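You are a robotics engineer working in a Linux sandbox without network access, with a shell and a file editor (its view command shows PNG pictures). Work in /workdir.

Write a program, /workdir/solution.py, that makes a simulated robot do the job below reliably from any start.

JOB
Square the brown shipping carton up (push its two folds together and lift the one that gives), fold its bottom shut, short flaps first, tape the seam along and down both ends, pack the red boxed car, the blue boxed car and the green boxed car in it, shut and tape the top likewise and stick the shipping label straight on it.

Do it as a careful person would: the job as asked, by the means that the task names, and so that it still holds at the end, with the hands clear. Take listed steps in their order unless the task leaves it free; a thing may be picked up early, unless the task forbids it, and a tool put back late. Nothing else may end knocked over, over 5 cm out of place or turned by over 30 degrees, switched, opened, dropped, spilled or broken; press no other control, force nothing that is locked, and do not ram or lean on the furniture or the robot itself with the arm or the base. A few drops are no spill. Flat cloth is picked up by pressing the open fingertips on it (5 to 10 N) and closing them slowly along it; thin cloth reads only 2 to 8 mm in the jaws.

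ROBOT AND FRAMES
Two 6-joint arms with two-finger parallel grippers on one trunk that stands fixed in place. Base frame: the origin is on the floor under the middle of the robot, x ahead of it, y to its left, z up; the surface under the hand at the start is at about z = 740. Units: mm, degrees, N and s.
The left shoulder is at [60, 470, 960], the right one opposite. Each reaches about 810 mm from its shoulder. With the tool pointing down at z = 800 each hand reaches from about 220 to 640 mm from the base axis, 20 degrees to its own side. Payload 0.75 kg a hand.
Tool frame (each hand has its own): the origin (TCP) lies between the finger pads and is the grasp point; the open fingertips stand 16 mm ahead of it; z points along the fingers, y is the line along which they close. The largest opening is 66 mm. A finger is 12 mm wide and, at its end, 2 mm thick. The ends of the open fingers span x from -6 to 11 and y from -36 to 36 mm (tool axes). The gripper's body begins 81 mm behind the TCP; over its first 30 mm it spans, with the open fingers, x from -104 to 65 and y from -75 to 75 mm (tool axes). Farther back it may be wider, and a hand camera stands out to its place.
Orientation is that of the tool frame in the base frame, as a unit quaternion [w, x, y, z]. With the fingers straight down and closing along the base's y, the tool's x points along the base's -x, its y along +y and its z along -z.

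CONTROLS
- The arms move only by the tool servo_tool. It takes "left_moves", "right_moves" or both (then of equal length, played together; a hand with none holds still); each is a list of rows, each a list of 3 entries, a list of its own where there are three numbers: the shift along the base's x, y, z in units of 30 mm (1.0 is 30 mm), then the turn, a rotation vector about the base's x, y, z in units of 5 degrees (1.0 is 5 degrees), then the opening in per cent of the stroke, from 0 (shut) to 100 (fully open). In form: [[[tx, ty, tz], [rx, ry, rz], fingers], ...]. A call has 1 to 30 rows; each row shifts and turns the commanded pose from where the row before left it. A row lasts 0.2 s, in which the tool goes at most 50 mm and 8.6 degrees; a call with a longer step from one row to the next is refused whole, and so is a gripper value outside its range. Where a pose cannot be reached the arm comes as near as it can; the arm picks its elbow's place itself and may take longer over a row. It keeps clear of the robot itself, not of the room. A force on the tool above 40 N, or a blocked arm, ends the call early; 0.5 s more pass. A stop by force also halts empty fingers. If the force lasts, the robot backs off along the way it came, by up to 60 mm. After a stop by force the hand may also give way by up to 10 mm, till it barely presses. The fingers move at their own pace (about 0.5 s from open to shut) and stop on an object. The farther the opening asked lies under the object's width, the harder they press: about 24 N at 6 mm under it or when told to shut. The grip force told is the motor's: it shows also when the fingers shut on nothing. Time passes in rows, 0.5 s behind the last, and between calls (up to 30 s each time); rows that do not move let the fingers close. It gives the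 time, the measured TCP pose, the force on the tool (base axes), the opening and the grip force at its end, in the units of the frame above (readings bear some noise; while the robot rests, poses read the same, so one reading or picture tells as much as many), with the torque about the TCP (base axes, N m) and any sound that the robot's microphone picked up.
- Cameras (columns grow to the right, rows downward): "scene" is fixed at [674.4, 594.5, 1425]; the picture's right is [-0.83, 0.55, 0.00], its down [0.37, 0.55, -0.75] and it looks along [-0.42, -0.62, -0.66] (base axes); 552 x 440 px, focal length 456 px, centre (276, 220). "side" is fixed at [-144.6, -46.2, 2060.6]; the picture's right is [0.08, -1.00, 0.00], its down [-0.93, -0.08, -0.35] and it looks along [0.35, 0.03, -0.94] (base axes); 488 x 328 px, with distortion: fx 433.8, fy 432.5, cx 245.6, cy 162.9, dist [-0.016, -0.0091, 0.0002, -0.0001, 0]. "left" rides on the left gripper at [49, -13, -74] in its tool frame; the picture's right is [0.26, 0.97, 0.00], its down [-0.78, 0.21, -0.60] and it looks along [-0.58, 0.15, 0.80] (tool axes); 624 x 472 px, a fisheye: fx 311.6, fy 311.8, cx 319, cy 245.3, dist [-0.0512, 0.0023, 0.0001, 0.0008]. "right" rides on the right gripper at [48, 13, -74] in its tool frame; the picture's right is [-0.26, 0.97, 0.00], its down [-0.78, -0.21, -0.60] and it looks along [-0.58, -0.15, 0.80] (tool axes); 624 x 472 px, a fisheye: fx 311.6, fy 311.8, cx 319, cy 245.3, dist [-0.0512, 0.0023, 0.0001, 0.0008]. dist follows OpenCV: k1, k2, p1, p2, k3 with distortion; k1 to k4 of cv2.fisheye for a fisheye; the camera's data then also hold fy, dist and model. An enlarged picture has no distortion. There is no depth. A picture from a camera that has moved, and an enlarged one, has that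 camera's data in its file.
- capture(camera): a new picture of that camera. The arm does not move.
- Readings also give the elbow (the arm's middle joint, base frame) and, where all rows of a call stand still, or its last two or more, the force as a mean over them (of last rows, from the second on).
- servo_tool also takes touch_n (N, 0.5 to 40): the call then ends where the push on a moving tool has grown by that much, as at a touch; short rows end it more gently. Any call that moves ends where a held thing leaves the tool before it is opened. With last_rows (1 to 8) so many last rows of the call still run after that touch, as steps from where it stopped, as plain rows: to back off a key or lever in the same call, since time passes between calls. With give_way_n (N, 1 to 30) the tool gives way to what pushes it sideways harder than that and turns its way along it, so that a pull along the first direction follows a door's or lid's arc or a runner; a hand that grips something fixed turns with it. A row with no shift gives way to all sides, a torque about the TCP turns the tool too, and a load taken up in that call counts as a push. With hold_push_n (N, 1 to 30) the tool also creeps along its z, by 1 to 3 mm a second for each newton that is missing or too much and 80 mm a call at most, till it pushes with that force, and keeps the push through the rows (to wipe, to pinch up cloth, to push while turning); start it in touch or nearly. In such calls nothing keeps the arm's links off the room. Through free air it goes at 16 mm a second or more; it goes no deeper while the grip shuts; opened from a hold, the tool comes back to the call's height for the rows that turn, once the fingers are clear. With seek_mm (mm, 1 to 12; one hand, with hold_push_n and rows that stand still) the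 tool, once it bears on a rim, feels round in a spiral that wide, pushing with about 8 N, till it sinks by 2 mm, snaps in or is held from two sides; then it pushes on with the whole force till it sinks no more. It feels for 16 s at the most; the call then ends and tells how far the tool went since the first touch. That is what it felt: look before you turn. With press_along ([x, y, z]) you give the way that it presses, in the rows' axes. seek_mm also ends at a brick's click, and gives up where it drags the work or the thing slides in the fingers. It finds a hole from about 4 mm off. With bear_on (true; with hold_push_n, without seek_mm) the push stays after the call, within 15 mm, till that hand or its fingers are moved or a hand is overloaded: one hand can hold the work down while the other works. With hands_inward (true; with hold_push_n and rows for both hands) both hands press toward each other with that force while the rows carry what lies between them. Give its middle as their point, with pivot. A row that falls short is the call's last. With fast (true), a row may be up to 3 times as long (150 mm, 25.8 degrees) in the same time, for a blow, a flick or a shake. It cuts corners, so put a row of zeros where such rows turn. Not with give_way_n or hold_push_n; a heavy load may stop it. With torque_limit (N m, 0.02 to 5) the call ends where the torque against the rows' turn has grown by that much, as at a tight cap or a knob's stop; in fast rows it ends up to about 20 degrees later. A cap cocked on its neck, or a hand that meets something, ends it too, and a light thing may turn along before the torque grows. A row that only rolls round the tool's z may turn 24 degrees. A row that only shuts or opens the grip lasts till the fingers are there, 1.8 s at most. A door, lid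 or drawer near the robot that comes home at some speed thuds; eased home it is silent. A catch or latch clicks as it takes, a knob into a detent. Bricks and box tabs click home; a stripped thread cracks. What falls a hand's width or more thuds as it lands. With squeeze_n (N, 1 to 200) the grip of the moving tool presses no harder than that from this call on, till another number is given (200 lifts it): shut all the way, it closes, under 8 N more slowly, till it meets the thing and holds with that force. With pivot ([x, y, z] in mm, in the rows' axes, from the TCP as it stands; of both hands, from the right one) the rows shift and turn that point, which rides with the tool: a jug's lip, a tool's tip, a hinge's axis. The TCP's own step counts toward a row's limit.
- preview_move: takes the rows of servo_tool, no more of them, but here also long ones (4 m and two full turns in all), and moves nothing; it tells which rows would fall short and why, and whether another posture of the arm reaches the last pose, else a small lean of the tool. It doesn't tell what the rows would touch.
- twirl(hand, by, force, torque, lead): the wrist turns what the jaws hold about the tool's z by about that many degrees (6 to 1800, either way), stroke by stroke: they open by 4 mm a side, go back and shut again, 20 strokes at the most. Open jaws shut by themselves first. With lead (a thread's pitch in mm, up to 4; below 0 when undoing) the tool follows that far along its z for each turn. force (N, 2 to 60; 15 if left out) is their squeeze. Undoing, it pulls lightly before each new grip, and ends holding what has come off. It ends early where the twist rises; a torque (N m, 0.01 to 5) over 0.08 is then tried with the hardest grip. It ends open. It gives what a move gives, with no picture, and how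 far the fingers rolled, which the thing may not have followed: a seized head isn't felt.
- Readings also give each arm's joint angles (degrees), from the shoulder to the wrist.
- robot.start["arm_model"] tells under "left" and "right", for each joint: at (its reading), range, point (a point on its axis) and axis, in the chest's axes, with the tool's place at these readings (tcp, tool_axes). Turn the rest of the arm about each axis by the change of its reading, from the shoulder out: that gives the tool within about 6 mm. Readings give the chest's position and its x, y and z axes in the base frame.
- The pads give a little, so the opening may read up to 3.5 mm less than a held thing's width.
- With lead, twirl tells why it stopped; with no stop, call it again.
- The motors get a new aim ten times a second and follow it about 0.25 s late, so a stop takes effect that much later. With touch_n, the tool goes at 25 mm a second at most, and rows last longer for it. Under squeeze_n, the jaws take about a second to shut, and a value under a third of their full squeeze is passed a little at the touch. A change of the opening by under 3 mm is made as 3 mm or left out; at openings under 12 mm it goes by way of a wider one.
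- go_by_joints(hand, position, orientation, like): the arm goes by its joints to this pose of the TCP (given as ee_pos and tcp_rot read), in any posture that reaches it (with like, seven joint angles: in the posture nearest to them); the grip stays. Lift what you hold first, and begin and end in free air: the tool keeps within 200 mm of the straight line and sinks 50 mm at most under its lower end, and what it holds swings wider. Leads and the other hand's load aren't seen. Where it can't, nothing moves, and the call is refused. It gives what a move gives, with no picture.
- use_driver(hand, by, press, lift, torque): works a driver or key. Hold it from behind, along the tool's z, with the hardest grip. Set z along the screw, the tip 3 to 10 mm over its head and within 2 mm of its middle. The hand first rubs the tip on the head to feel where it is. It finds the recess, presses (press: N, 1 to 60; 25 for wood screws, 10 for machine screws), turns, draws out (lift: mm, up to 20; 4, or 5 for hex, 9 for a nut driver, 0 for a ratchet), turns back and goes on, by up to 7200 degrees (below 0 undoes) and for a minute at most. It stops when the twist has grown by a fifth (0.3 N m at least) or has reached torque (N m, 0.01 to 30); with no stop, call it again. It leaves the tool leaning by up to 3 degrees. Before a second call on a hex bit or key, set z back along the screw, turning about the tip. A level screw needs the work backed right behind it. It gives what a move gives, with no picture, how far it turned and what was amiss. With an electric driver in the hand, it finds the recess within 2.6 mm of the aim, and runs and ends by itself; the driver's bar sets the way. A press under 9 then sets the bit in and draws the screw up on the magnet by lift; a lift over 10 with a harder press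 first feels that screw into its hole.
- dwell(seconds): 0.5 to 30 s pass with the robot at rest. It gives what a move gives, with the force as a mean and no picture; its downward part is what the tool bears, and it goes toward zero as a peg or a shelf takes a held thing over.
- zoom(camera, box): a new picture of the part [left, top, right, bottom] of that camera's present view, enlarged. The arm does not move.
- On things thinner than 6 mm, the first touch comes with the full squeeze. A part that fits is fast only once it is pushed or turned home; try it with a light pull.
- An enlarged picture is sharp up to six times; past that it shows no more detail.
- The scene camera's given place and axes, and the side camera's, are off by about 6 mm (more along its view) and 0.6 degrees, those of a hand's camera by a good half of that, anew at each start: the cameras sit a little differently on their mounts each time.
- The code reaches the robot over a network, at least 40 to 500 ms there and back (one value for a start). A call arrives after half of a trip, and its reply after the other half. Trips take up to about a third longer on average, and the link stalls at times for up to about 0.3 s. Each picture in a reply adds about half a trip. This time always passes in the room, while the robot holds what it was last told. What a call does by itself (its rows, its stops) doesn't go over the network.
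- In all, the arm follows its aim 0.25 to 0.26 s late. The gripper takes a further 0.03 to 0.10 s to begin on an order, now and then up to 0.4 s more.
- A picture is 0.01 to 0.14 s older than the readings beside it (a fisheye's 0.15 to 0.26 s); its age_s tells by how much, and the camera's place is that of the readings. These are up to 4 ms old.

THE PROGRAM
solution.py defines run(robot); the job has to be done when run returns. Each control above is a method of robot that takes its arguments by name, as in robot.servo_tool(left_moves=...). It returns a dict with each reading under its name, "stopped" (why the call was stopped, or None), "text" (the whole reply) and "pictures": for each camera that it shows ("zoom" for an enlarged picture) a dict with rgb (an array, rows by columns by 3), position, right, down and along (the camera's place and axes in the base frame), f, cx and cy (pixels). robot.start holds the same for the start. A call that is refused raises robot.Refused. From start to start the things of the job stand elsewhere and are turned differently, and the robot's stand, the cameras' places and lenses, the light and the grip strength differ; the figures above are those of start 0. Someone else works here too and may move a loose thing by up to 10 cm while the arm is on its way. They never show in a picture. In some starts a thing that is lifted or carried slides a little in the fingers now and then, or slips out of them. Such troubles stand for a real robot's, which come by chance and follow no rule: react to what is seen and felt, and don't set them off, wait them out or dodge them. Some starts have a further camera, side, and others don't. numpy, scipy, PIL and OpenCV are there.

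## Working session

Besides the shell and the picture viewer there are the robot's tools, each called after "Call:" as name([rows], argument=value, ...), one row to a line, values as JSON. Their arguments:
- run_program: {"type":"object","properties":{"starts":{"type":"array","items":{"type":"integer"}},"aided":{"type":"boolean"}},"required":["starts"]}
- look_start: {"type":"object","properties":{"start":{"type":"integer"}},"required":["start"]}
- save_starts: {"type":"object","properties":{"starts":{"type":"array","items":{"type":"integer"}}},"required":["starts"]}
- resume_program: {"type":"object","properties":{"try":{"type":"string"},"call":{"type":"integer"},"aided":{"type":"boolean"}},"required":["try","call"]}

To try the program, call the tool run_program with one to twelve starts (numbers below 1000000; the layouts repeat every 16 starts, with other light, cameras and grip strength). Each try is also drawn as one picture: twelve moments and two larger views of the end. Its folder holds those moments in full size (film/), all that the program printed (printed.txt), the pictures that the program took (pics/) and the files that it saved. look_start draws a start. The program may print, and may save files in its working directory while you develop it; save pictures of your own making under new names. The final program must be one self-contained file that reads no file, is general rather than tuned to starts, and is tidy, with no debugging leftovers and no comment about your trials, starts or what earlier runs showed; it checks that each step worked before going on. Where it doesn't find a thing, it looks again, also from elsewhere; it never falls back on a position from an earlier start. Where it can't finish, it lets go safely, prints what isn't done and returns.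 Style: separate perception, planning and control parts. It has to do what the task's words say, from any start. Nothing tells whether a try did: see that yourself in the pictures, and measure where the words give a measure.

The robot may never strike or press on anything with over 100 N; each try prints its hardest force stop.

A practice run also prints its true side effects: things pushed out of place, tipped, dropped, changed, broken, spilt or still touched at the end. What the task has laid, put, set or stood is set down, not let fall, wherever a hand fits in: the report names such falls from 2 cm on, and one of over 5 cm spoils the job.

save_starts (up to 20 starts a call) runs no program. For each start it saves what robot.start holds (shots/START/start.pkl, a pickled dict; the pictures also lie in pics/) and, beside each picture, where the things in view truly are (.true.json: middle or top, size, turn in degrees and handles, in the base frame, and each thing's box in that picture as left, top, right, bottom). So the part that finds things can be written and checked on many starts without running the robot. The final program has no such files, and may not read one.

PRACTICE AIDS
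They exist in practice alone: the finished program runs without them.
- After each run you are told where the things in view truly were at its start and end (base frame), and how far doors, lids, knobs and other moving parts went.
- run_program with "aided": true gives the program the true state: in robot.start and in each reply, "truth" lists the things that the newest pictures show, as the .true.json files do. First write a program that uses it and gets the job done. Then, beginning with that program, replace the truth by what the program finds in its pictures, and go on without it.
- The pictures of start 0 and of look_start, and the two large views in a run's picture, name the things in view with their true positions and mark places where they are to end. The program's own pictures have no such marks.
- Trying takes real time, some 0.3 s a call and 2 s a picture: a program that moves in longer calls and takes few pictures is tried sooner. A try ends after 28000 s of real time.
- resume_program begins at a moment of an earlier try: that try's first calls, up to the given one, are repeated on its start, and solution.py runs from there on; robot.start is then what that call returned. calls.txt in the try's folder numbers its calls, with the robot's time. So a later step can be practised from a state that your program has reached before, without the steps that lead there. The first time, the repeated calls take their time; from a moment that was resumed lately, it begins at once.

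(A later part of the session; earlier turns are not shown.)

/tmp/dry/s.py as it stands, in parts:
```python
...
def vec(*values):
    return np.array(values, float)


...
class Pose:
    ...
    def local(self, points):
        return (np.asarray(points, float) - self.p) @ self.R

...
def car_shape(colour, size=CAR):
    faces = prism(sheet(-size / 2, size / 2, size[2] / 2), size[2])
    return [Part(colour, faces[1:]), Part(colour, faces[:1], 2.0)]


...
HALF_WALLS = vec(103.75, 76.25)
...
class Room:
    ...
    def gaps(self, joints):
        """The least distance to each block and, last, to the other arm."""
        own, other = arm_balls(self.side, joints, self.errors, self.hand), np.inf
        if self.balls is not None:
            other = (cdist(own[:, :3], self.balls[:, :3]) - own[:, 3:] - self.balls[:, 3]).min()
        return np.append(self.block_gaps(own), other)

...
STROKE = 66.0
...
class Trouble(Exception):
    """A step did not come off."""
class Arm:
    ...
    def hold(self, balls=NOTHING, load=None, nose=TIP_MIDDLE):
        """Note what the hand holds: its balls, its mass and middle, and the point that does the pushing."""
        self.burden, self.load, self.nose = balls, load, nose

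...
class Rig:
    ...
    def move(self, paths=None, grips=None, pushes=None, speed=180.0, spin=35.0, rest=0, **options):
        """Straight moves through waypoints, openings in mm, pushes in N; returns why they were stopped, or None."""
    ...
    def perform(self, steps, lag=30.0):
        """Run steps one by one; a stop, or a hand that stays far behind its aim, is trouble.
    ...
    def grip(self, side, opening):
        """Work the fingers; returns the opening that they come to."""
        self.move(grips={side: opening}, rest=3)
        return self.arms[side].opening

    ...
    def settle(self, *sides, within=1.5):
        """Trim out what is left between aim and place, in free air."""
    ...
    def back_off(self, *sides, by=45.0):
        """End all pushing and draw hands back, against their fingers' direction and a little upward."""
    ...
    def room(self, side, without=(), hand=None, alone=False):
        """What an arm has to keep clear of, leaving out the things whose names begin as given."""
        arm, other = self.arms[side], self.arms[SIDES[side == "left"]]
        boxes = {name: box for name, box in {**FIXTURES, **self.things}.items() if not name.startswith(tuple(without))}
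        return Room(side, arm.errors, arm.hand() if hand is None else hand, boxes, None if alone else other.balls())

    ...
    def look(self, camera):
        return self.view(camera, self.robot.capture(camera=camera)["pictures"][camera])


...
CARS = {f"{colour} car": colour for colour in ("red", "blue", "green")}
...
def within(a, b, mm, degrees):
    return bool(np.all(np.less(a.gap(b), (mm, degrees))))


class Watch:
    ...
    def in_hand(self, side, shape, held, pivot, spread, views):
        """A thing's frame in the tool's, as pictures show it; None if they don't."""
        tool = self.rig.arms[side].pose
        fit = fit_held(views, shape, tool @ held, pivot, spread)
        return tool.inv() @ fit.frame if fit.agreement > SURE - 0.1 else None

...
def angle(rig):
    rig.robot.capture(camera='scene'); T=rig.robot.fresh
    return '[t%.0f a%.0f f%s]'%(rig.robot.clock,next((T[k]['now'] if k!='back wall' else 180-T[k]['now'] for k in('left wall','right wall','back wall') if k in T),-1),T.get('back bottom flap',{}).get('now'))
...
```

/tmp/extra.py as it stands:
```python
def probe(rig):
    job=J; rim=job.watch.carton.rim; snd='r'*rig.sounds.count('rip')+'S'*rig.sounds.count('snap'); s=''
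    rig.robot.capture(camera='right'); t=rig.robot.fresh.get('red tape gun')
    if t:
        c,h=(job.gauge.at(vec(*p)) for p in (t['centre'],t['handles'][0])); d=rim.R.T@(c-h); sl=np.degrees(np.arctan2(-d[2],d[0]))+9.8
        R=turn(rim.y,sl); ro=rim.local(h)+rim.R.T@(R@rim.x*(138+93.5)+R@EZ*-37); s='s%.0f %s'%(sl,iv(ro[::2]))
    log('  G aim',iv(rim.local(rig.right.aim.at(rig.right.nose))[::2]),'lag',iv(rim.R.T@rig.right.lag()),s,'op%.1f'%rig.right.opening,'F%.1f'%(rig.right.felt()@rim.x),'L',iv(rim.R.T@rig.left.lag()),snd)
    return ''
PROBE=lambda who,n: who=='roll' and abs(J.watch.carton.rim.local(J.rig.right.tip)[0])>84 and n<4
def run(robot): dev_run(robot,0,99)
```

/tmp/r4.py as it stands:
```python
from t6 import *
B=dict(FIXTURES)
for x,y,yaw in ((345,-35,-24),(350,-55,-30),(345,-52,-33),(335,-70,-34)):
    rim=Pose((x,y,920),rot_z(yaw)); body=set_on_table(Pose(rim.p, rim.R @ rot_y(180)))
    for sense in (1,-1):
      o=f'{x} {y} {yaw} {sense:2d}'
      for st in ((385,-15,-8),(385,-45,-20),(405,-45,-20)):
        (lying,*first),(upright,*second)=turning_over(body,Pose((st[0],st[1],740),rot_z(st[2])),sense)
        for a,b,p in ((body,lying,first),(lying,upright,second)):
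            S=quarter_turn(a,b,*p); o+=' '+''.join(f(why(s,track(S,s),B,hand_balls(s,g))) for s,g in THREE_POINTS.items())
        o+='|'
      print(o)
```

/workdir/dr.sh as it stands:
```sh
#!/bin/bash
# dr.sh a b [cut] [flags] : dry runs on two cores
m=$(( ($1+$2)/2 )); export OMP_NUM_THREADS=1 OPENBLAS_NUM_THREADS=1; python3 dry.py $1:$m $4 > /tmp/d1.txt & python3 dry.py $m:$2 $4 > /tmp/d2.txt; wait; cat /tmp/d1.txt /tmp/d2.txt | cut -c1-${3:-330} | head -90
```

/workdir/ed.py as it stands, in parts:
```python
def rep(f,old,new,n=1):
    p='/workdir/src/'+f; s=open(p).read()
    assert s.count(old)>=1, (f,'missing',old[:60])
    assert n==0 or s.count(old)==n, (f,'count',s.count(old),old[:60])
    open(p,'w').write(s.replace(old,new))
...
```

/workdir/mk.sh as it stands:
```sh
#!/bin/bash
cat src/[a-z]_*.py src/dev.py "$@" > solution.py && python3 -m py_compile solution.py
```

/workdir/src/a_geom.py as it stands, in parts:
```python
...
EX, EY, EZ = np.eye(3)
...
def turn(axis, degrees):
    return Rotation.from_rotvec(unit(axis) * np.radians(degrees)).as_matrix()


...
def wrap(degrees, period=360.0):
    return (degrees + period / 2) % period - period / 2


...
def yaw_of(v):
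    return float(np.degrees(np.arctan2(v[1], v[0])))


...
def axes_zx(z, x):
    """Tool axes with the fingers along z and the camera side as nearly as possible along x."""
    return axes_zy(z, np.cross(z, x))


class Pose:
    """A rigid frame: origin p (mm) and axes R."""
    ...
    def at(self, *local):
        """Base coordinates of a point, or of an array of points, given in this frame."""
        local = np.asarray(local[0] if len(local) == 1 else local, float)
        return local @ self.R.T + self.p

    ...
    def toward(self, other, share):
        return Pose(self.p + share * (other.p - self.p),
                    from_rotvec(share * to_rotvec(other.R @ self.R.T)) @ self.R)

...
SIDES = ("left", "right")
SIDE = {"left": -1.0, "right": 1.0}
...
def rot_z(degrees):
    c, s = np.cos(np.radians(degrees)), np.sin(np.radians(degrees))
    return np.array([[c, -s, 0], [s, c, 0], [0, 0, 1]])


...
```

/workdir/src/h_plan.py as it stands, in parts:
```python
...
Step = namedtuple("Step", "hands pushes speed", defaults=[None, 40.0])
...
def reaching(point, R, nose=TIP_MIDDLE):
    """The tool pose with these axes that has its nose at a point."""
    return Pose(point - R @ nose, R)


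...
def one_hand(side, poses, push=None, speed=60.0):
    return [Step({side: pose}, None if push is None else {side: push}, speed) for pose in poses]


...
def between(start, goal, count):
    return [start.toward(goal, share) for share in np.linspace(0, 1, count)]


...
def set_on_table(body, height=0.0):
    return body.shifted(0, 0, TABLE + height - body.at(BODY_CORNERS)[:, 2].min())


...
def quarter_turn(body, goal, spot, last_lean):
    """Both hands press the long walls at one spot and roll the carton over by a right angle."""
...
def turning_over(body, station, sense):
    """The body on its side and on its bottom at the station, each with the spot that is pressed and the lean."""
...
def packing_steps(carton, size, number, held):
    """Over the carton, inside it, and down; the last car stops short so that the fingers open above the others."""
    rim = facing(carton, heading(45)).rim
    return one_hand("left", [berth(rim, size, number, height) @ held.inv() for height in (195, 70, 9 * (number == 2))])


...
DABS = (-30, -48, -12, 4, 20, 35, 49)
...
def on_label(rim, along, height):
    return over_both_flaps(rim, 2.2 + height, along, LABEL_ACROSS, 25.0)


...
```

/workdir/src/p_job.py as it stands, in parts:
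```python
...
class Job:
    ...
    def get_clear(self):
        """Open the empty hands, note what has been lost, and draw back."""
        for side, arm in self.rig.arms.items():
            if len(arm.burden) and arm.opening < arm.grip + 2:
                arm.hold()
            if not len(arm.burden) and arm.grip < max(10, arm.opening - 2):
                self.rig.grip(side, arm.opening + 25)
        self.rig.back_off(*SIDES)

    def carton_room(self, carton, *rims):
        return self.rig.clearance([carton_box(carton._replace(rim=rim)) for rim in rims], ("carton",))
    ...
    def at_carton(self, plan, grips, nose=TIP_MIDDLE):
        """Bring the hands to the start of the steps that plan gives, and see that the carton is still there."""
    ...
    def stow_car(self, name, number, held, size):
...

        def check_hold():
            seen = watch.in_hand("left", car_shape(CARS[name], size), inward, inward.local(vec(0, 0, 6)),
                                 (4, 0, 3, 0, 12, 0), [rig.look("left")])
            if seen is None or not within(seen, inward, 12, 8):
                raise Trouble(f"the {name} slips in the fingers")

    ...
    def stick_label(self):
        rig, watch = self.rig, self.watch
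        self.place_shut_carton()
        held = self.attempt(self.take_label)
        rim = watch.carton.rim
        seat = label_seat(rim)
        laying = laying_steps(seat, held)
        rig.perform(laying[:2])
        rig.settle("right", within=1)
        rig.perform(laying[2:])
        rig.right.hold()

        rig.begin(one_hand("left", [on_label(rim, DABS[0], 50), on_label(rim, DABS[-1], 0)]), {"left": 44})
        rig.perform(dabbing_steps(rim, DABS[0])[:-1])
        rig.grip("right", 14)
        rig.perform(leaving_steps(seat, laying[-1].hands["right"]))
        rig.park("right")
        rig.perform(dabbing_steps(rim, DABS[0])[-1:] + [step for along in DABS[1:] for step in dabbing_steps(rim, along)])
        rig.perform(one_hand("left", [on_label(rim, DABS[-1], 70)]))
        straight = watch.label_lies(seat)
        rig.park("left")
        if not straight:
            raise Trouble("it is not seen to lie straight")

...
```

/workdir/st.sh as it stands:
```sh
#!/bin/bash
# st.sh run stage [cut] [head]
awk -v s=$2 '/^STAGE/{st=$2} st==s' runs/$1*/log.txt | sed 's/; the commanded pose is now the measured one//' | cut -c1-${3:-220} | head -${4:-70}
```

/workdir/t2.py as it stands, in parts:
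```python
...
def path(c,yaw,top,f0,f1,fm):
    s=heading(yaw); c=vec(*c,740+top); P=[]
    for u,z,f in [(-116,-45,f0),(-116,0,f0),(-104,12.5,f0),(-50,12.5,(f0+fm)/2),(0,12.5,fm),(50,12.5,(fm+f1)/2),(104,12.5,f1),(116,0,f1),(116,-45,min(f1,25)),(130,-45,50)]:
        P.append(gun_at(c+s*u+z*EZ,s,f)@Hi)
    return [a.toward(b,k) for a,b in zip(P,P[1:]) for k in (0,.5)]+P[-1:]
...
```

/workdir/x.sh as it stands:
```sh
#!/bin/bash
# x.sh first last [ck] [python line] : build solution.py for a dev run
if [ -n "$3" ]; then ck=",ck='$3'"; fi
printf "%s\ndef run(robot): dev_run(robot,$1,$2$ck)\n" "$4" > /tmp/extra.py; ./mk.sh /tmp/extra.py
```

```bash
cd /workdir && cat > /tmp/e.py <<'EOF'
import sys; sys.path.insert(0,'/workdir')
from ed import *
between('h_plan.py','def quarter_turn(','def turning_over(','''def quarter_turn(body, goal, spot, last_lean):
    """Both hands press the long walls at one spot and roll the carton over by a right angle.

    Where the carton also swings on the way, the hands begin with part of that swing made."""
    camera, steps = goal.R.T @ -EZ, []
    swing = np.clip(wrap(yaw_of(goal.y) - yaw_of(body.y), 360) / 2, -13, 13)
    rolling = [(share, 20, 0, 8, 70) for share in np.linspace(0, 1, 7)]
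    for share, height, gap, force, speed in [(0, 0, 25, 0, 40), (0, 0, 0, 0, 40), (0, 0, 0, 8, 40), *rolling,
                                             (1, -2, 0, 7, 30), (1, -2, 0, 0, 30), (1, 5, 25, 0, 40)]:
        R = body.toward(goal, share).R
        carried = set_on_table(Pose((1 - share) * body.at(spot) + share * goal.at(spot) - R @ spot, R), height)
        slant, lean, hands, pushes = swing * max(0.0, 1 - 3 * share), last_lean * max(0.0, 4 * share - 3), {}, {}
        for side in SIDES:
            inward = SIDE[side] * np.sign(body.y[1]) * carried.y
            axes = rot_z(slant) @ axes_zx(turn(np.cross(EZ, inward), lean) @ inward, R @ camera)
            hands[side] = reaching(carried.at(spot) - inward * (HALF_WALLS[1] + gap + 0.1 * (lean + abs(slant))), axes)
            pushes[side] = force * inward + 0.6 * EZ * (height > 10)
        steps.append(Step(hands, pushes, speed))
    return steps


''')
EOF
python3 /tmp/e.py; cat ed.py; grep -n "def wrap" -A3 src/a_geom.py; head -12 tl.py; ./x.sh 0 99 ""; cp /tmp/r4.py ./r4.py; python3 r4.py
```

```text
def rep(f,old,new,n=1):
    p='/workdir/src/'+f; s=open(p).read()
    assert s.count(old)>=1, (f,'missing',old[:60])
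    assert n==0 or s.count(old)==n, (f,'count',s.count(old),old[:60])
    open(p,'w').write(s.replace(old,new))
def between(f,a,b,new):
    p='/workdir/src/'+f; s=open(p).read(); assert s.count(a)==1,(f,s.count(a),a); i=s.index(a); j=s.index(b,i+1) if b else len(s)
    open(p,'w').write(s[:i]+new+s[j:])
52:def wrap(degrees, period=360.0):
53-    return (degrees + period / 2) % period - period / 2
54-
55-
import sys,glob,os,json
exec(''.join(open(f).read() for f in sorted(glob.glob('/workdir/src/[a-z]_*.py')))+open('/workdir/src/dev.py').read())
def rectify(v, frame, xr, yr, scale=2):
    xs=np.arange(xr[0],xr[1],1/scale); ys=np.arange(yr[1],yr[0],-1/scale)
    X,Y=np.meshgrid(xs,ys); P=frame.at(np.stack([X,Y,0*X],-1))
    px=v.pixels(P).astype(np.float32)
    return cv2.remap(v.rgb,px[...,0],px[...,1],cv2.INTER_CUBIC)
def grid(ims,cols,out='m.png',w=None):
    if w: ims=[cv2.resize(i,(w,int(i.shape[0]*w/i.shape[1])),interpolation=cv2.INTER_AREA) for i in ims]
    H=max(i.shape[0] for i in ims);W=max(i.shape[1] for i in ims); rows=(len(ims)+cols-1)//cols
    M=np.zeros((H*rows,W*cols,3),np.uint8)
    for k,i in enumerate(ims): M[(k//cols)*H:(k//cols)*H+i.shape[0],(k%cols)*W:(k%cols)*W+i.shape[1]]=i
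345 -35 -24  1  30-    10rob-  30-    30-   |  30-     4rob-  19j-   19rob-|  24j-    4rob-  12j-   28rob-|
345 -35 -24 -1  30     30-     30     30-   |  30j    30-     24j    21rob-|  30j    30-     17j    30-   |
350 -55 -30  1  30-     5rob-  30-    30-   |  30-     4rob-  19j-   19rob-|  24j-    4rob-  12j-   28rob-|
350 -55 -30 -1  26j    30-     30     30-   |  17j    30-     24j    21rob-|  17j    30-     17j    30-   |
345 -52 -33  1  30-     2rob-  30-    30-   |  30j-   -6rob-  19j-   19rob-|  24j-   -6rob-  12j-   28rob-|
345 -52 -33 -1  24j    30-     30     30-   |  15j    30-     24j    21rob-|  15j    30-     17j    30-   |
335 -70 -34  1  30-   -10rob-  30-    30-   |  30-   -18rob-  19j-   19rob-|  24j-  -18rob-  12j-   28rob-|
335 -70 -34 -1  23j    29j-    30     30-   |  14j    23rob-  24j    21rob-|  14j    23rob-  17j    30-   |
```

```bash
cd /workdir && cat > /tmp/e.py <<'EOF'
import sys; sys.path.insert(0,'/workdir')
from ed import *
rep('h_plan.py','wrap(yaw_of(goal.y) - yaw_of(body.y), 360)','wrap(yaw_of(goal.y) - yaw_of(body.y))')
rep('p_job.py','''        rig.perform(one_hand("left", [on_label(rim, DABS[-1], 70)]))
''','''        rig.back_off("left")
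''')
between('p_job.py','        def check_hold():','        arm.hold()\n        rig.grip("left", STROKE if number','''        def check_hold(mm, degrees):
            seen = watch.in_hand("left", car_shape(CARS[name], size), inward, inward.local(vec(0, 0, 6)),
                                 (4, 0, 3, 0, 12, 0), [rig.look("left")])
            if seen is None or not within(seen, inward, mm, degrees):
                raise Trouble(f"the {name} slips in the fingers")

        check_hold(12, 8)
        steps = self.at_carton(lambda carton: packing_steps(carton, size, number, inward), {"left": arm.grip})
        try:
            rig.perform(steps[1:2])
            rig.settle("left")
            check_hold(30, 14)
            rig.perform(steps[2:], lag=20)
        except Trouble:
            rig.move(steps[0].hands, speed=60)
            raise
''')
rep('p_job.py','''        self.rig.back_off(*SIDES)

    def carton_room''','''        sides = SIDES
        for _ in range(3):
            self.rig.back_off(*sides)
            sides = [side for side in sides if self.rig.room(side).gaps(self.rig.arms[side].posture).min() < 0]

    def carton_room''')
EOF
python3 /tmp/e.py; grep -h "chose turn_over" runs/1[01]*/log.txt | sort | uniq -c | head -20; ./st.sh 112_start38 2 330 30;  ./st.sh 112_start40 2 330 22
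```

```text
      1   chose turn_over [(385,-15,740)-8 -1] 5
      2   chose turn_over [(385,-15,740)-8 -1] 6
      1   chose turn_over [(385,-15,740)-8 -1] 7
      1   chose turn_over [(385,-15,740)-8 -1] 9
      1   chose turn_over [(385,-15,740)-8 1] -10
      1   chose turn_over [(385,-15,740)6 -1] 20
      1   chose turn_over [(385,15,740)6 -1] 18
      1   chose turn_over [(405,-15,740)6 -1] 20
      1   chose turn_over [(405,-45,740)-8 -1] 18
      1   chose turn_over [(405,15,740)-8 -1] 20
STAGE 2 squaring the carton up call 87 clock 183.1 cpu 38
  chose drag_flat_carton (376,57,749)-71 8
  fit carton_stayed card 0094l,0095r (324,42,746)-70 d [-1.5  1.4  0.7] a0.46 
  chose push_folds (353,126,740)-71 7
   do push_folds 2319 #97 (0,-1,0)/(-1,0,-1) (0,0,1)/(0,0,-2)
   do push_folds 2321 #102 (-1,0,-1)/(-1,1,-1) (-2,0,-1)/(-1,0,-1)
   do push_folds 2326 #103 (-1,0,0)/(-1,1,2)
  TROUBLE 108 a hand strayed from its way @ run:2972 square_up:2242 push_folds:2328 perf:2881 perform:1694
   do push_folds 2328 #108 (3,-6,0)/(-1,1,-3) (-2,10,-5)/(23,-29,-8)
  carton 0112l,0114r (328,30,746)-71 d (2,-10,0) (0,0,0,0) skew88 a0.80 | lw=2 err(16,-71) 0
  CK call 115
  chose drag_flat_carton (379,46,749)-71 7
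  fit carton_stayed card 0120l,0121r (328,31,746)-70 d [-1.2  2.3  1.1] a0.45 
  chose push_folds (356,115,740)-71 7
   do push_folds 2319 #123 (0,0,2)/(1,-1,0) (0,0,1)/(1,0,-1)
   do push_folds 2321 #128 (0,-2,-1)/(-1,1,-1) (0,-2,-1)/(-2,1,-1)
   do push_folds 2326 #129 (-3,1,-1)/(-1,1,-1)
   do push_folds 2328 #138 (0,-5,0)/(0,-1,1) (-2,1,-1)/(-3,-2,-1) (-1,1,0)/(-2,-2,0) (-1,1,-1)/(-1,-2,0) (0,0,-1)/(0,-3,-2) (-1,0,-1)/(1,-2,0)
   do push_folds 2333 #142 (-1,0,-1)/(0,-2,1) (-1,0,-1)/(1,-1,0) (-2,-1,-1)/(1,-1,0) (-2,-1,-1)/(1,-2,-1)
   do push_folds 2335 #147 (-1,0,-1)/(0,-1,0) (0,1,-1)/(-1,0,0) (0,1,1)/(0,0,0) (1,1,1)/(0,0,2)
  carton 0149l,0151r (320,45,792)-70 d (-2,-5,-4) (0,0,0,0) skew48 a0.80 | lw=42.2 err(9,-54) 1
  CK call 152
  chose best_raising [(380,45,920)-92 left 55 10] 2
  rated best_raising [(380,45,920)-92 left 55 10] 37 2
  chose best_raising [(380,45,920)-92 left 55 10] 2
  rated best_raising [(380,45,920)-92 left 55 10] 37 2
  tight stand_up left 2 4 elbow step10.0 (46,46,24,8,106,-42)
  fit carton_stayed card 0156l (325,46,792)-71 d [ 4.9  1.4 -0.8] a0.72 
   do stand_up 2343 #161 (1,0,1) (0,1,0) (1,2,3) (0,2,1) (-1,1,1)
   do stand_up 2345 #162 (1,4,-1)
STAGE 2 squaring the carton up call 80 clock 187.9 cpu 39
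  chose drag_flat_carton (385,10,749)-74 5
  fit carton_stayed card 0087l,0088r (324,6,746)-94 d [-1.8  2.3  0. ] a0.67 
   do drag_flat_carton 2305 #98 (-1,-1,0)/(-1,0,0) (1,0,-1)/(-2,0,-4) (1,-1,-1)/(-2,0,-4) (2,-1,-1)/(-8,2,-5) (2,0,-1)/(-6,2,-4) (3,1,0)/(-7,2,-4) (4,2,-1)/(-7,1,-4) (3,2,-1)/(-7,1,-4) (-2,1,-2)/(-4,-2,-5) (0,-2,2)/(-1,0,1)
  carton 0100l,0102r (329,1,746)-76 d (-5,6,0) (0,0,0,0) skew88 a0.90 | lw=2 err(9,-66) -0
  CK call 103
  chose drag_flat_carton (383,9,749)-76 1
  rated drag_flat_carton (383,9,749)-76 1 8 9
  fit carton_stayed card 0107l,0108r (329,-2,746)-75 d [-2.   1.9  0.6] a0.48 
  chose push_folds (365,79,740)-76 2
  rated push_folds (365,79,740)-76 2 9 9
   do push_folds 2319 #110 (0,-1,0)/(-1,-1,-1) (1,-1,0)/(0,0,-1)
   do push_folds 2321 #115 (1,-1,-1)/(-1,0,-1) (0,-1,-1)/(-1,0,-1)
   do push_folds 2326 #116 (0,0,-1)/(0,0,2)
  TROUBLE 122 a hand strayed from its way @ run:2972 square_up:2242 push_folds:2328 perf:2881 perform:1694
   do push_folds 2328 #122 (1,-7,0)/(0,1,-1) (-2,-1,-1)/(-1,-1,-3) (3,14,-5)/(23,-32,-6)
  carton 0126l,0128r (335,-17,746)-73 d (3,-13,0) (0,0,0,0) skew88 a0.85 | lw=2 err(12,-69) 1
  CK call 129
  chose drag_flat_carton (388,-4,749)-74 1
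  rated drag_flat_carton (388,-4,749)-74 10 1 10
  tight push_folds right 1 1 feeder body step2.0 (31,38,97,24,43,86)
  fit carton_stayed card 0134l,0135r (335,-17,746)-73 d [-2.4  1.5  0.4] a0.46 
```

```bash
cd /workdir && cat src/d_shape.py
```

```text
# ---------------------------------------------------------------- perception: fitting shapes to pictures
#
# A shape is a list of parts, painted in turn; a part is a set of flat faces of one stuff.

RING = 24
Part = namedtuple("Part", "stuff rings weight", defaults=[1.0])
Fit = namedtuple("Fit", "frame values agreement")


def ring(corners):
    """Points round a face, close enough to follow the bends of a fisheye."""
    corners = np.asarray(corners, float)
    return np.linspace(corners, np.roll(corners, -1, 0), RING // len(corners), endpoint=False, axis=1).reshape(-1, 3)


def sheet(low, high, z):
    return ring([(low[0], low[1], z), (high[0], low[1], z), (high[0], high[1], z), (low[0], high[1], z)])[None]


def disc(x, y, z, radius):
    return np.array([vec(x, y, z) + radius * heading(a) for a in np.arange(RING) * 360 / RING])[None]


def prism(top, depth, sides=4):
    """A face and the walls that hang under it."""
    upper = top[0, ::RING // sides]
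    return np.concatenate([top, [ring([a, b, b - depth * EZ, a - depth * EZ])
                                 for a, b in zip(upper, np.roll(upper, 1, 0))]])


def painted(view, shape, frame, border=0):
    """Which part, counted from 1, each pixel shows within a window of the picture; and that window."""
    outlines = [view.pixels(frame.at(part.rings)) for part in shape]
    every = np.concatenate(outlines).reshape(-1, 2)
    low = np.clip(every.min(0) - 1 - border, 0, view.size - 1).astype(int)
    high = np.clip(every.max(0) + 2 + border, low + 1, view.size).astype(int)
    canvas = np.zeros((high - low)[::-1], np.uint8)
    for number, faces in enumerate(outlines, 1):
        for face in np.int32(np.clip(faces - low, -2000, 2000) * 16):
            cv2.fillPoly(canvas, [face], number, cv2.LINE_8, 4)
    return canvas, np.s_[low[1]:high[1], low[0]:high[0]]


def support(views, shape, frame):
    """The sum of the votes of all pixels that a shape covers."""
    total = 0.0
    for view in views:
        canvas, window = painted(view, shape, frame)
        total += sum(part.weight * float(ballot(view, part.stuff)[window][canvas == number].sum())
                     for number, part in enumerate(shape, 1))
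    return total


def agreement(views, shape, frame):
    """How well the pictures bear out a shape's outline: 1 where all agrees, 0 where nothing does."""
    votes, count = 0.0, 150.0
    for view in views:
        canvas, window = painted(view, shape, frame, 8)
        for stuff in {part.stuff for part in shape}:
            own = np.isin(canvas, [n for n, part in enumerate(shape, 1) if part.stuff == stuff])
            depth = ndimage.distance_transform_edt(own) - ndimage.distance_transform_edt(~own)
            band = (np.abs(depth) > 1.2) & (np.abs(depth) < 4.5) & own.any()
            cast = ballot(view, stuff)[window]
            inner, outer = cast[band & own], cast[band & ~own]
            told = min(np.abs(inner).sum(), np.abs(outer).sum())
            if told > 0:
                votes += told * (inner.sum() / np.abs(inner).sum() - outer.sum() / np.abs(outer).sum()) / 2
                count += told
    return votes / count


def mean_vote(views, stuff, points):
    """From 1 where all points show a stuff to -1 where none does; 0 where they aren't seen."""
    votes = [sample(ballot(view, stuff), pixels) * view.inside(pixels) for view in views for pixels in [view.pixels(points)]]
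    return float(np.sum(votes) / (np.abs(votes).sum() + 1))


def facing_views(views, point, outward):
    return [view for view in views if unit(view.pose.p - point) @ outward > 0.3]


def fit_shape(views, model, spread):
    """The values, near zero, for which the shape and frame that model gives suit the pictures best."""
    spread = np.asarray(spread, float)

    def cost(x):
        return 3 * x @ x - support(views, *model(x * spread))

    x = np.zeros(len(spread))
    for step in (1.0, -0.4, 0.15):
        simplex = x + step * np.eye(len(x) + 1, len(x), -1)
        x = minimize(cost, x, method="Nelder-Mead", options=dict(
            initial_simplex=simplex, xatol=abs(step) / 12, fatol=np.inf, maxfev=70 * len(x))).x
    shape, frame = model(x * spread)
    return Fit(frame, x * spread, agreement(views, shape, frame))


def slid(frame, values):
    """A frame shifted on the table and turned about its upright."""
    return Pose(frame.p + vec(values[0], values[1], 0), rot_z(values[2]) @ frame.R)


def fit_on_table(views, shape, frame, spread=(10, 10, 6)):
    return fit_shape(views, lambda values: (shape, slid(frame, values)), spread)


def fit_held(views, shape, frame, pivot, spread):
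    """Fit a thing that may have shifted and turned about a point of its own; a spread of 0 rules that motion out."""
    free = np.eye(6)[np.flatnonzero(spread)]
    return fit_shape(views, lambda values: (shape, frame @ Pose(pivot) @ nudge(values @ free) @ Pose(-pivot)),
                     free @ spread)


def spot(views, shape, height, yaws, near=None, taken=()):
    """Rough frame of a shape whose origin is at this height: on the table or near a point, but not at taken ones."""
    cell = 5.0
    xs, ys = np.arange(0, 950, cell), np.arange(-700, 700, cell)
    reach = int(max(np.hypot(*part.rings.T[:2]).max() for part in shape) / cell) + 6
    plans = []
    for part in shape:
        votes, told = np.zeros((2, len(xs), len(ys)), np.float32)
        level = Pose((0, 0, height + (part.rings[..., 2].min() + part.rings[..., 2].max()) / 2))
        for view in views:
            plan, seen = plan_view(view, ballot(view, part.stuff), level, xs, ys)
            votes += plan * seen
            told += np.abs(plan) * seen
        plans.append(votes / (told + 0.3))
    X, Y = np.meshgrid(xs, ys, indexing="ij")
    allowed = (X > 150) & (np.abs(Y) < 560) if near is None else np.hypot(X - near[0], Y - near[1]) < 160
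    for point in taken:
        allowed &= np.hypot(X - point[0], Y - point[1]) > 70
    best = (-np.inf, None)
    for yaw in yaws:
        canvas, score = np.zeros((2 * reach + 1,) * 2, np.uint8), 0.0
        for number, part in enumerate(shape, 1):
            for face in part.rings @ rot_z(yaw).T:
                cv2.fillPoly(canvas, [np.int32((face[:, 1::-1] / cell + reach) * 16)], number, cv2.LINE_8, 4)
        for number, (part, plan) in enumerate(zip(shape, plans), 1):
            alike = np.isin(canvas, [n for n, other in enumerate(shape, 1) if other.stuff == part.stuff])
            own, around = canvas == number, ndimage.binary_dilation(alike, iterations=4) & ~alike
            if own.any():
                kernel = np.float32(own / own.sum() - around / around.sum())
                score = score + cv2.filter2D(plan, -1, kernel, borderType=cv2.BORDER_CONSTANT)
        i, j = np.unravel_index(np.where(allowed, score, -np.inf).argmax(), X.shape)
        best = max(best, (score[i, j], Pose((xs[i], ys[j], height), rot_z(yaw))), key=lambda pair: pair[0])
    return best[1]


# ---------------------------------------------------------------- perception: the things' shapes

CAR = vec(122, 52, 43)
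LABEL_HEIGHT = TABLE + 75
FLAT_CARTON = [Part("card", sheet((-LONG / 2, -126), (LONG / 2 + SHORT, 126), 9))]
# The gun's frame lies on the outer face of its side plate, x along the handle toward the roller and z along the roller.
GUN = [Part("tape", np.concatenate([prism(disc(34, 25, 53.5, 53), 48, 12),
                                    [ring([(82, 46, 5), (127, -42, 5), (127, -42, 53), (82, 46, 53)])]])),
       Part("red", disc(34, 25, 53.5, 36.5)), Part("red", prism(sheet((-155, -10), (-27, 10), 44), 30))]
# The label's y points from its free end into the feeder.
LABEL = [Part("paper", sheet((-38, -57), (38, 57), 0))]
FEEDER = [Part("dark", prism(sheet((-59, -26), (59, 83), -1), 74))] + LABEL
# The leaflet's frame lies in the middle of its board's foot, y away from the robot.
LEAFLET_TOP = vec(0, 124, 265)
LEAFLET = [Part("paper", ring([(-210, 0, 0), (210, 0, 0), LEAFLET_TOP + 210 * EX, LEAFLET_TOP - 210 * EX])[None])]


def car_shape(colour, size=CAR):
    faces = prism(sheet(-size / 2, size / 2, size[2] / 2), size[2])
    return [Part(colour, faces[1:]), Part(colour, faces[:1], 2.0)]


def find_leaflet(views):
    frames = [Pose((x, y, TABLE), rot_z(yaw)) for x in range(520, 880, 45) for y in range(-240, 241, 60)
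              for yaw in (-115, -90, -65)]
    return fit_on_table(views, LEAFLET, max(frames, key=lambda frame: support(views, LEAFLET, frame)), (30, 30, 12))


# ---------------------------------------------------------------- perception: the standing carton
#
# The rim is a frame in the middle of the open end, level with the long flaps' creases, x along the seam.
# Flaps are counted round from the one at +x; a flap's angle is 0 upright and 90 shut.

RIM_ON_FLAPS, RIM_ON_BOTTOM, FLAT_ANGLE = 179.7, 108.5, 2.0
CREASES = np.array([(101.9, 0, -3.8), (0, 74.4, 0), (-101.9, 0, -3.8), (0, -74.4, 0)])
HALF_WALLS = vec(103.75, 76.25)
BODY_TO_RIM = Pose((0, 0, 53.3))
TUBE_CORNERS = lattice((-HALF_WALLS[0], HALF_WALLS[0]), (-HALF_WALLS[1], HALF_WALLS[1]), (-RIM_ON_FLAPS, 73))
Carton = namedtuple("Carton", "rim depth flaps skew", defaults=[0.0])


def sheared(points, skew):
    """Points of the square carton, as they lie when its walls are out of square by an angle."""
    return points + np.clip(points[..., 1:2], -SHORT / 2, SHORT / 2) * (heading(90 - skew) - EY)


def open_tube(rim, skew):
    """The carton with both ends open, set on the table however its rim is turned."""
    lowest = rim.at(sheared(TUBE_CORNERS, skew))[:, 2].min()
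    return Carton(rim.shifted(0, 0, TABLE - lowest), RIM_ON_FLAPS, np.zeros(4), skew)


def lying_tube(flat, angle):
    """The carton lying on the wall that has the frame flat, its walls opened by an angle."""
    middle = Pose(SHORT / 2 * heading(angle)[0] * EX, turn(EX, 90))
    return open_tube(flat @ middle @ BODY_TO_RIM, 90 - angle)


def lowest_wall(tube):
    """The frame flat of a lying carton."""
    middle = tube.rim.at(sheared(vec(0, -HALF_WALLS[1], -BODY_TO_RIM.p[2]), tube.skew))
    return Pose(middle, rot_z(yaw_of(tube.rim.x)))


def carton_shape(depth, flaps, skew):
    faces = [prism(sheet(-HALF_WALLS, HALF_WALLS, 0), depth)]
    for number, angle in enumerate(flaps):
        half = (SHORT, LONG)[number % 2] / 2 - 3
        crease = Pose(CREASES[number], rot_z(90 * number) @ rot_y(-angle))
        faces += [crease.at(ring([(x, -half, 0), (x, half, 0), (x, half, 73.5), (x, -half, 73.5)]))[None]
                  for x in (-1.9, 1.9)]
    return [Part("card", sheared(np.concatenate(faces), skew))]


def tape_patches(rim):
    """Points that tape must cover, on the seam and on both ends, each with the direction that they face."""
    return [(rim.at(lattice(range(-95, 96, 10), (-10, 0, 10), [2])), rim.z),
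            *[(rim.at(lattice([end * HALF_WALLS[0]], (-10, 0, 10), range(-30, -9, 4))), end * rim.x) for end in (-1, 1)]]


def best_shift(views, carton):
    """The carton, shifted by rough steps to where the pictures support it best."""
    shape = carton_shape(*carton[1:])
    rims = [carton.rim.shifted(by) for by in lattice(range(-100, 101, 50), range(-100, 101, 50), [0])]
    return carton._replace(rim=max(rims, key=lambda rim: support(views, shape, rim)))


def sighted_flat(views, tube):
    """The flat carton, placed finely by its edges; None unless two pictures show them."""
    rough = lowest_wall(tube)
    sightings = [(sighting, view.pose) for view in views for sighting in [sight_flat_carton(view, rough, 15)] if sighting]
    return lying_tube(place_flat_carton(sightings, rough), FLAT_ANGLE) if len(sightings) > 1 else None


def fit_tube(views, expected):
    """The carton with both ends open as the pictures show it, and the agreement."""
    def tube(values):
        return open_tube(slid(expected.rim, values), min(expected.skew + values[3], 90 - FLAT_ANGLE))

    fit = fit_shape(views, lambda values: (carton_shape(*tube(values)[1:]), tube(values).rim), (20, 20, 7, 12))
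    return tube(fit.values), fit.agreement


def fit_carton(views, expected):
    """The squared carton and its flaps as the pictures show them, and the agreement."""
    depth, flaps = expected.depth, np.array(expected.flaps, float)
    rim = fit_on_table(views, carton_shape(depth, flaps, 0), expected.rim, (25, 25, 8)).frame
    for number in (1, 3, 0, 2):
        def merit(angle):
            trial = np.where(np.arange(4) == number, angle, flaps)
            return support(views, carton_shape(depth, trial, 0), rim) - 8 * abs(angle - expected.flaps[number])

        flaps[number] = max([flaps[number], -35, -18, 0, 18, 36, 54, 72, 90], key=merit)

    def model(values):
        return carton_shape(depth, flaps + vec(0, values[3], 0, values[4]), values[5]), slid(rim, values)

    fit = fit_shape(views, model, (4, 4, 2, 4, 4, 2))
    return Carton(fit.frame, depth, flaps + vec(0, fit.values[3], 0, fit.values[4]), fit.values[5]), fit.agreement
```

```bash
cd /workdir && ./x.sh 0 99 "" && time ./dr.sh 12 14 250
```

```text
12 1356s cpu88  
   tight set_down right 4 7 feeder label step0.2 (48,4,143,-58,41,-54)
13 1372s cpu104  
   rated drag_flat_carton (429,100,749)-106 10 12 19 2 20 
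   rated drag_flat_carton (429,100,749)-106 13 20 2 
   rated push_folds (449,170,740)-106 13 20 3 
   rated best_raising [(380,45,920)-92 left 35 10] 29 2 
   tight stand_up left 2 4 elbow step10.0 (46,46,24,7,102,-44) 
   WARN stand_up left arm -2
real	1m44.465s
user	3m11.596s
sys	0m0.220s
```

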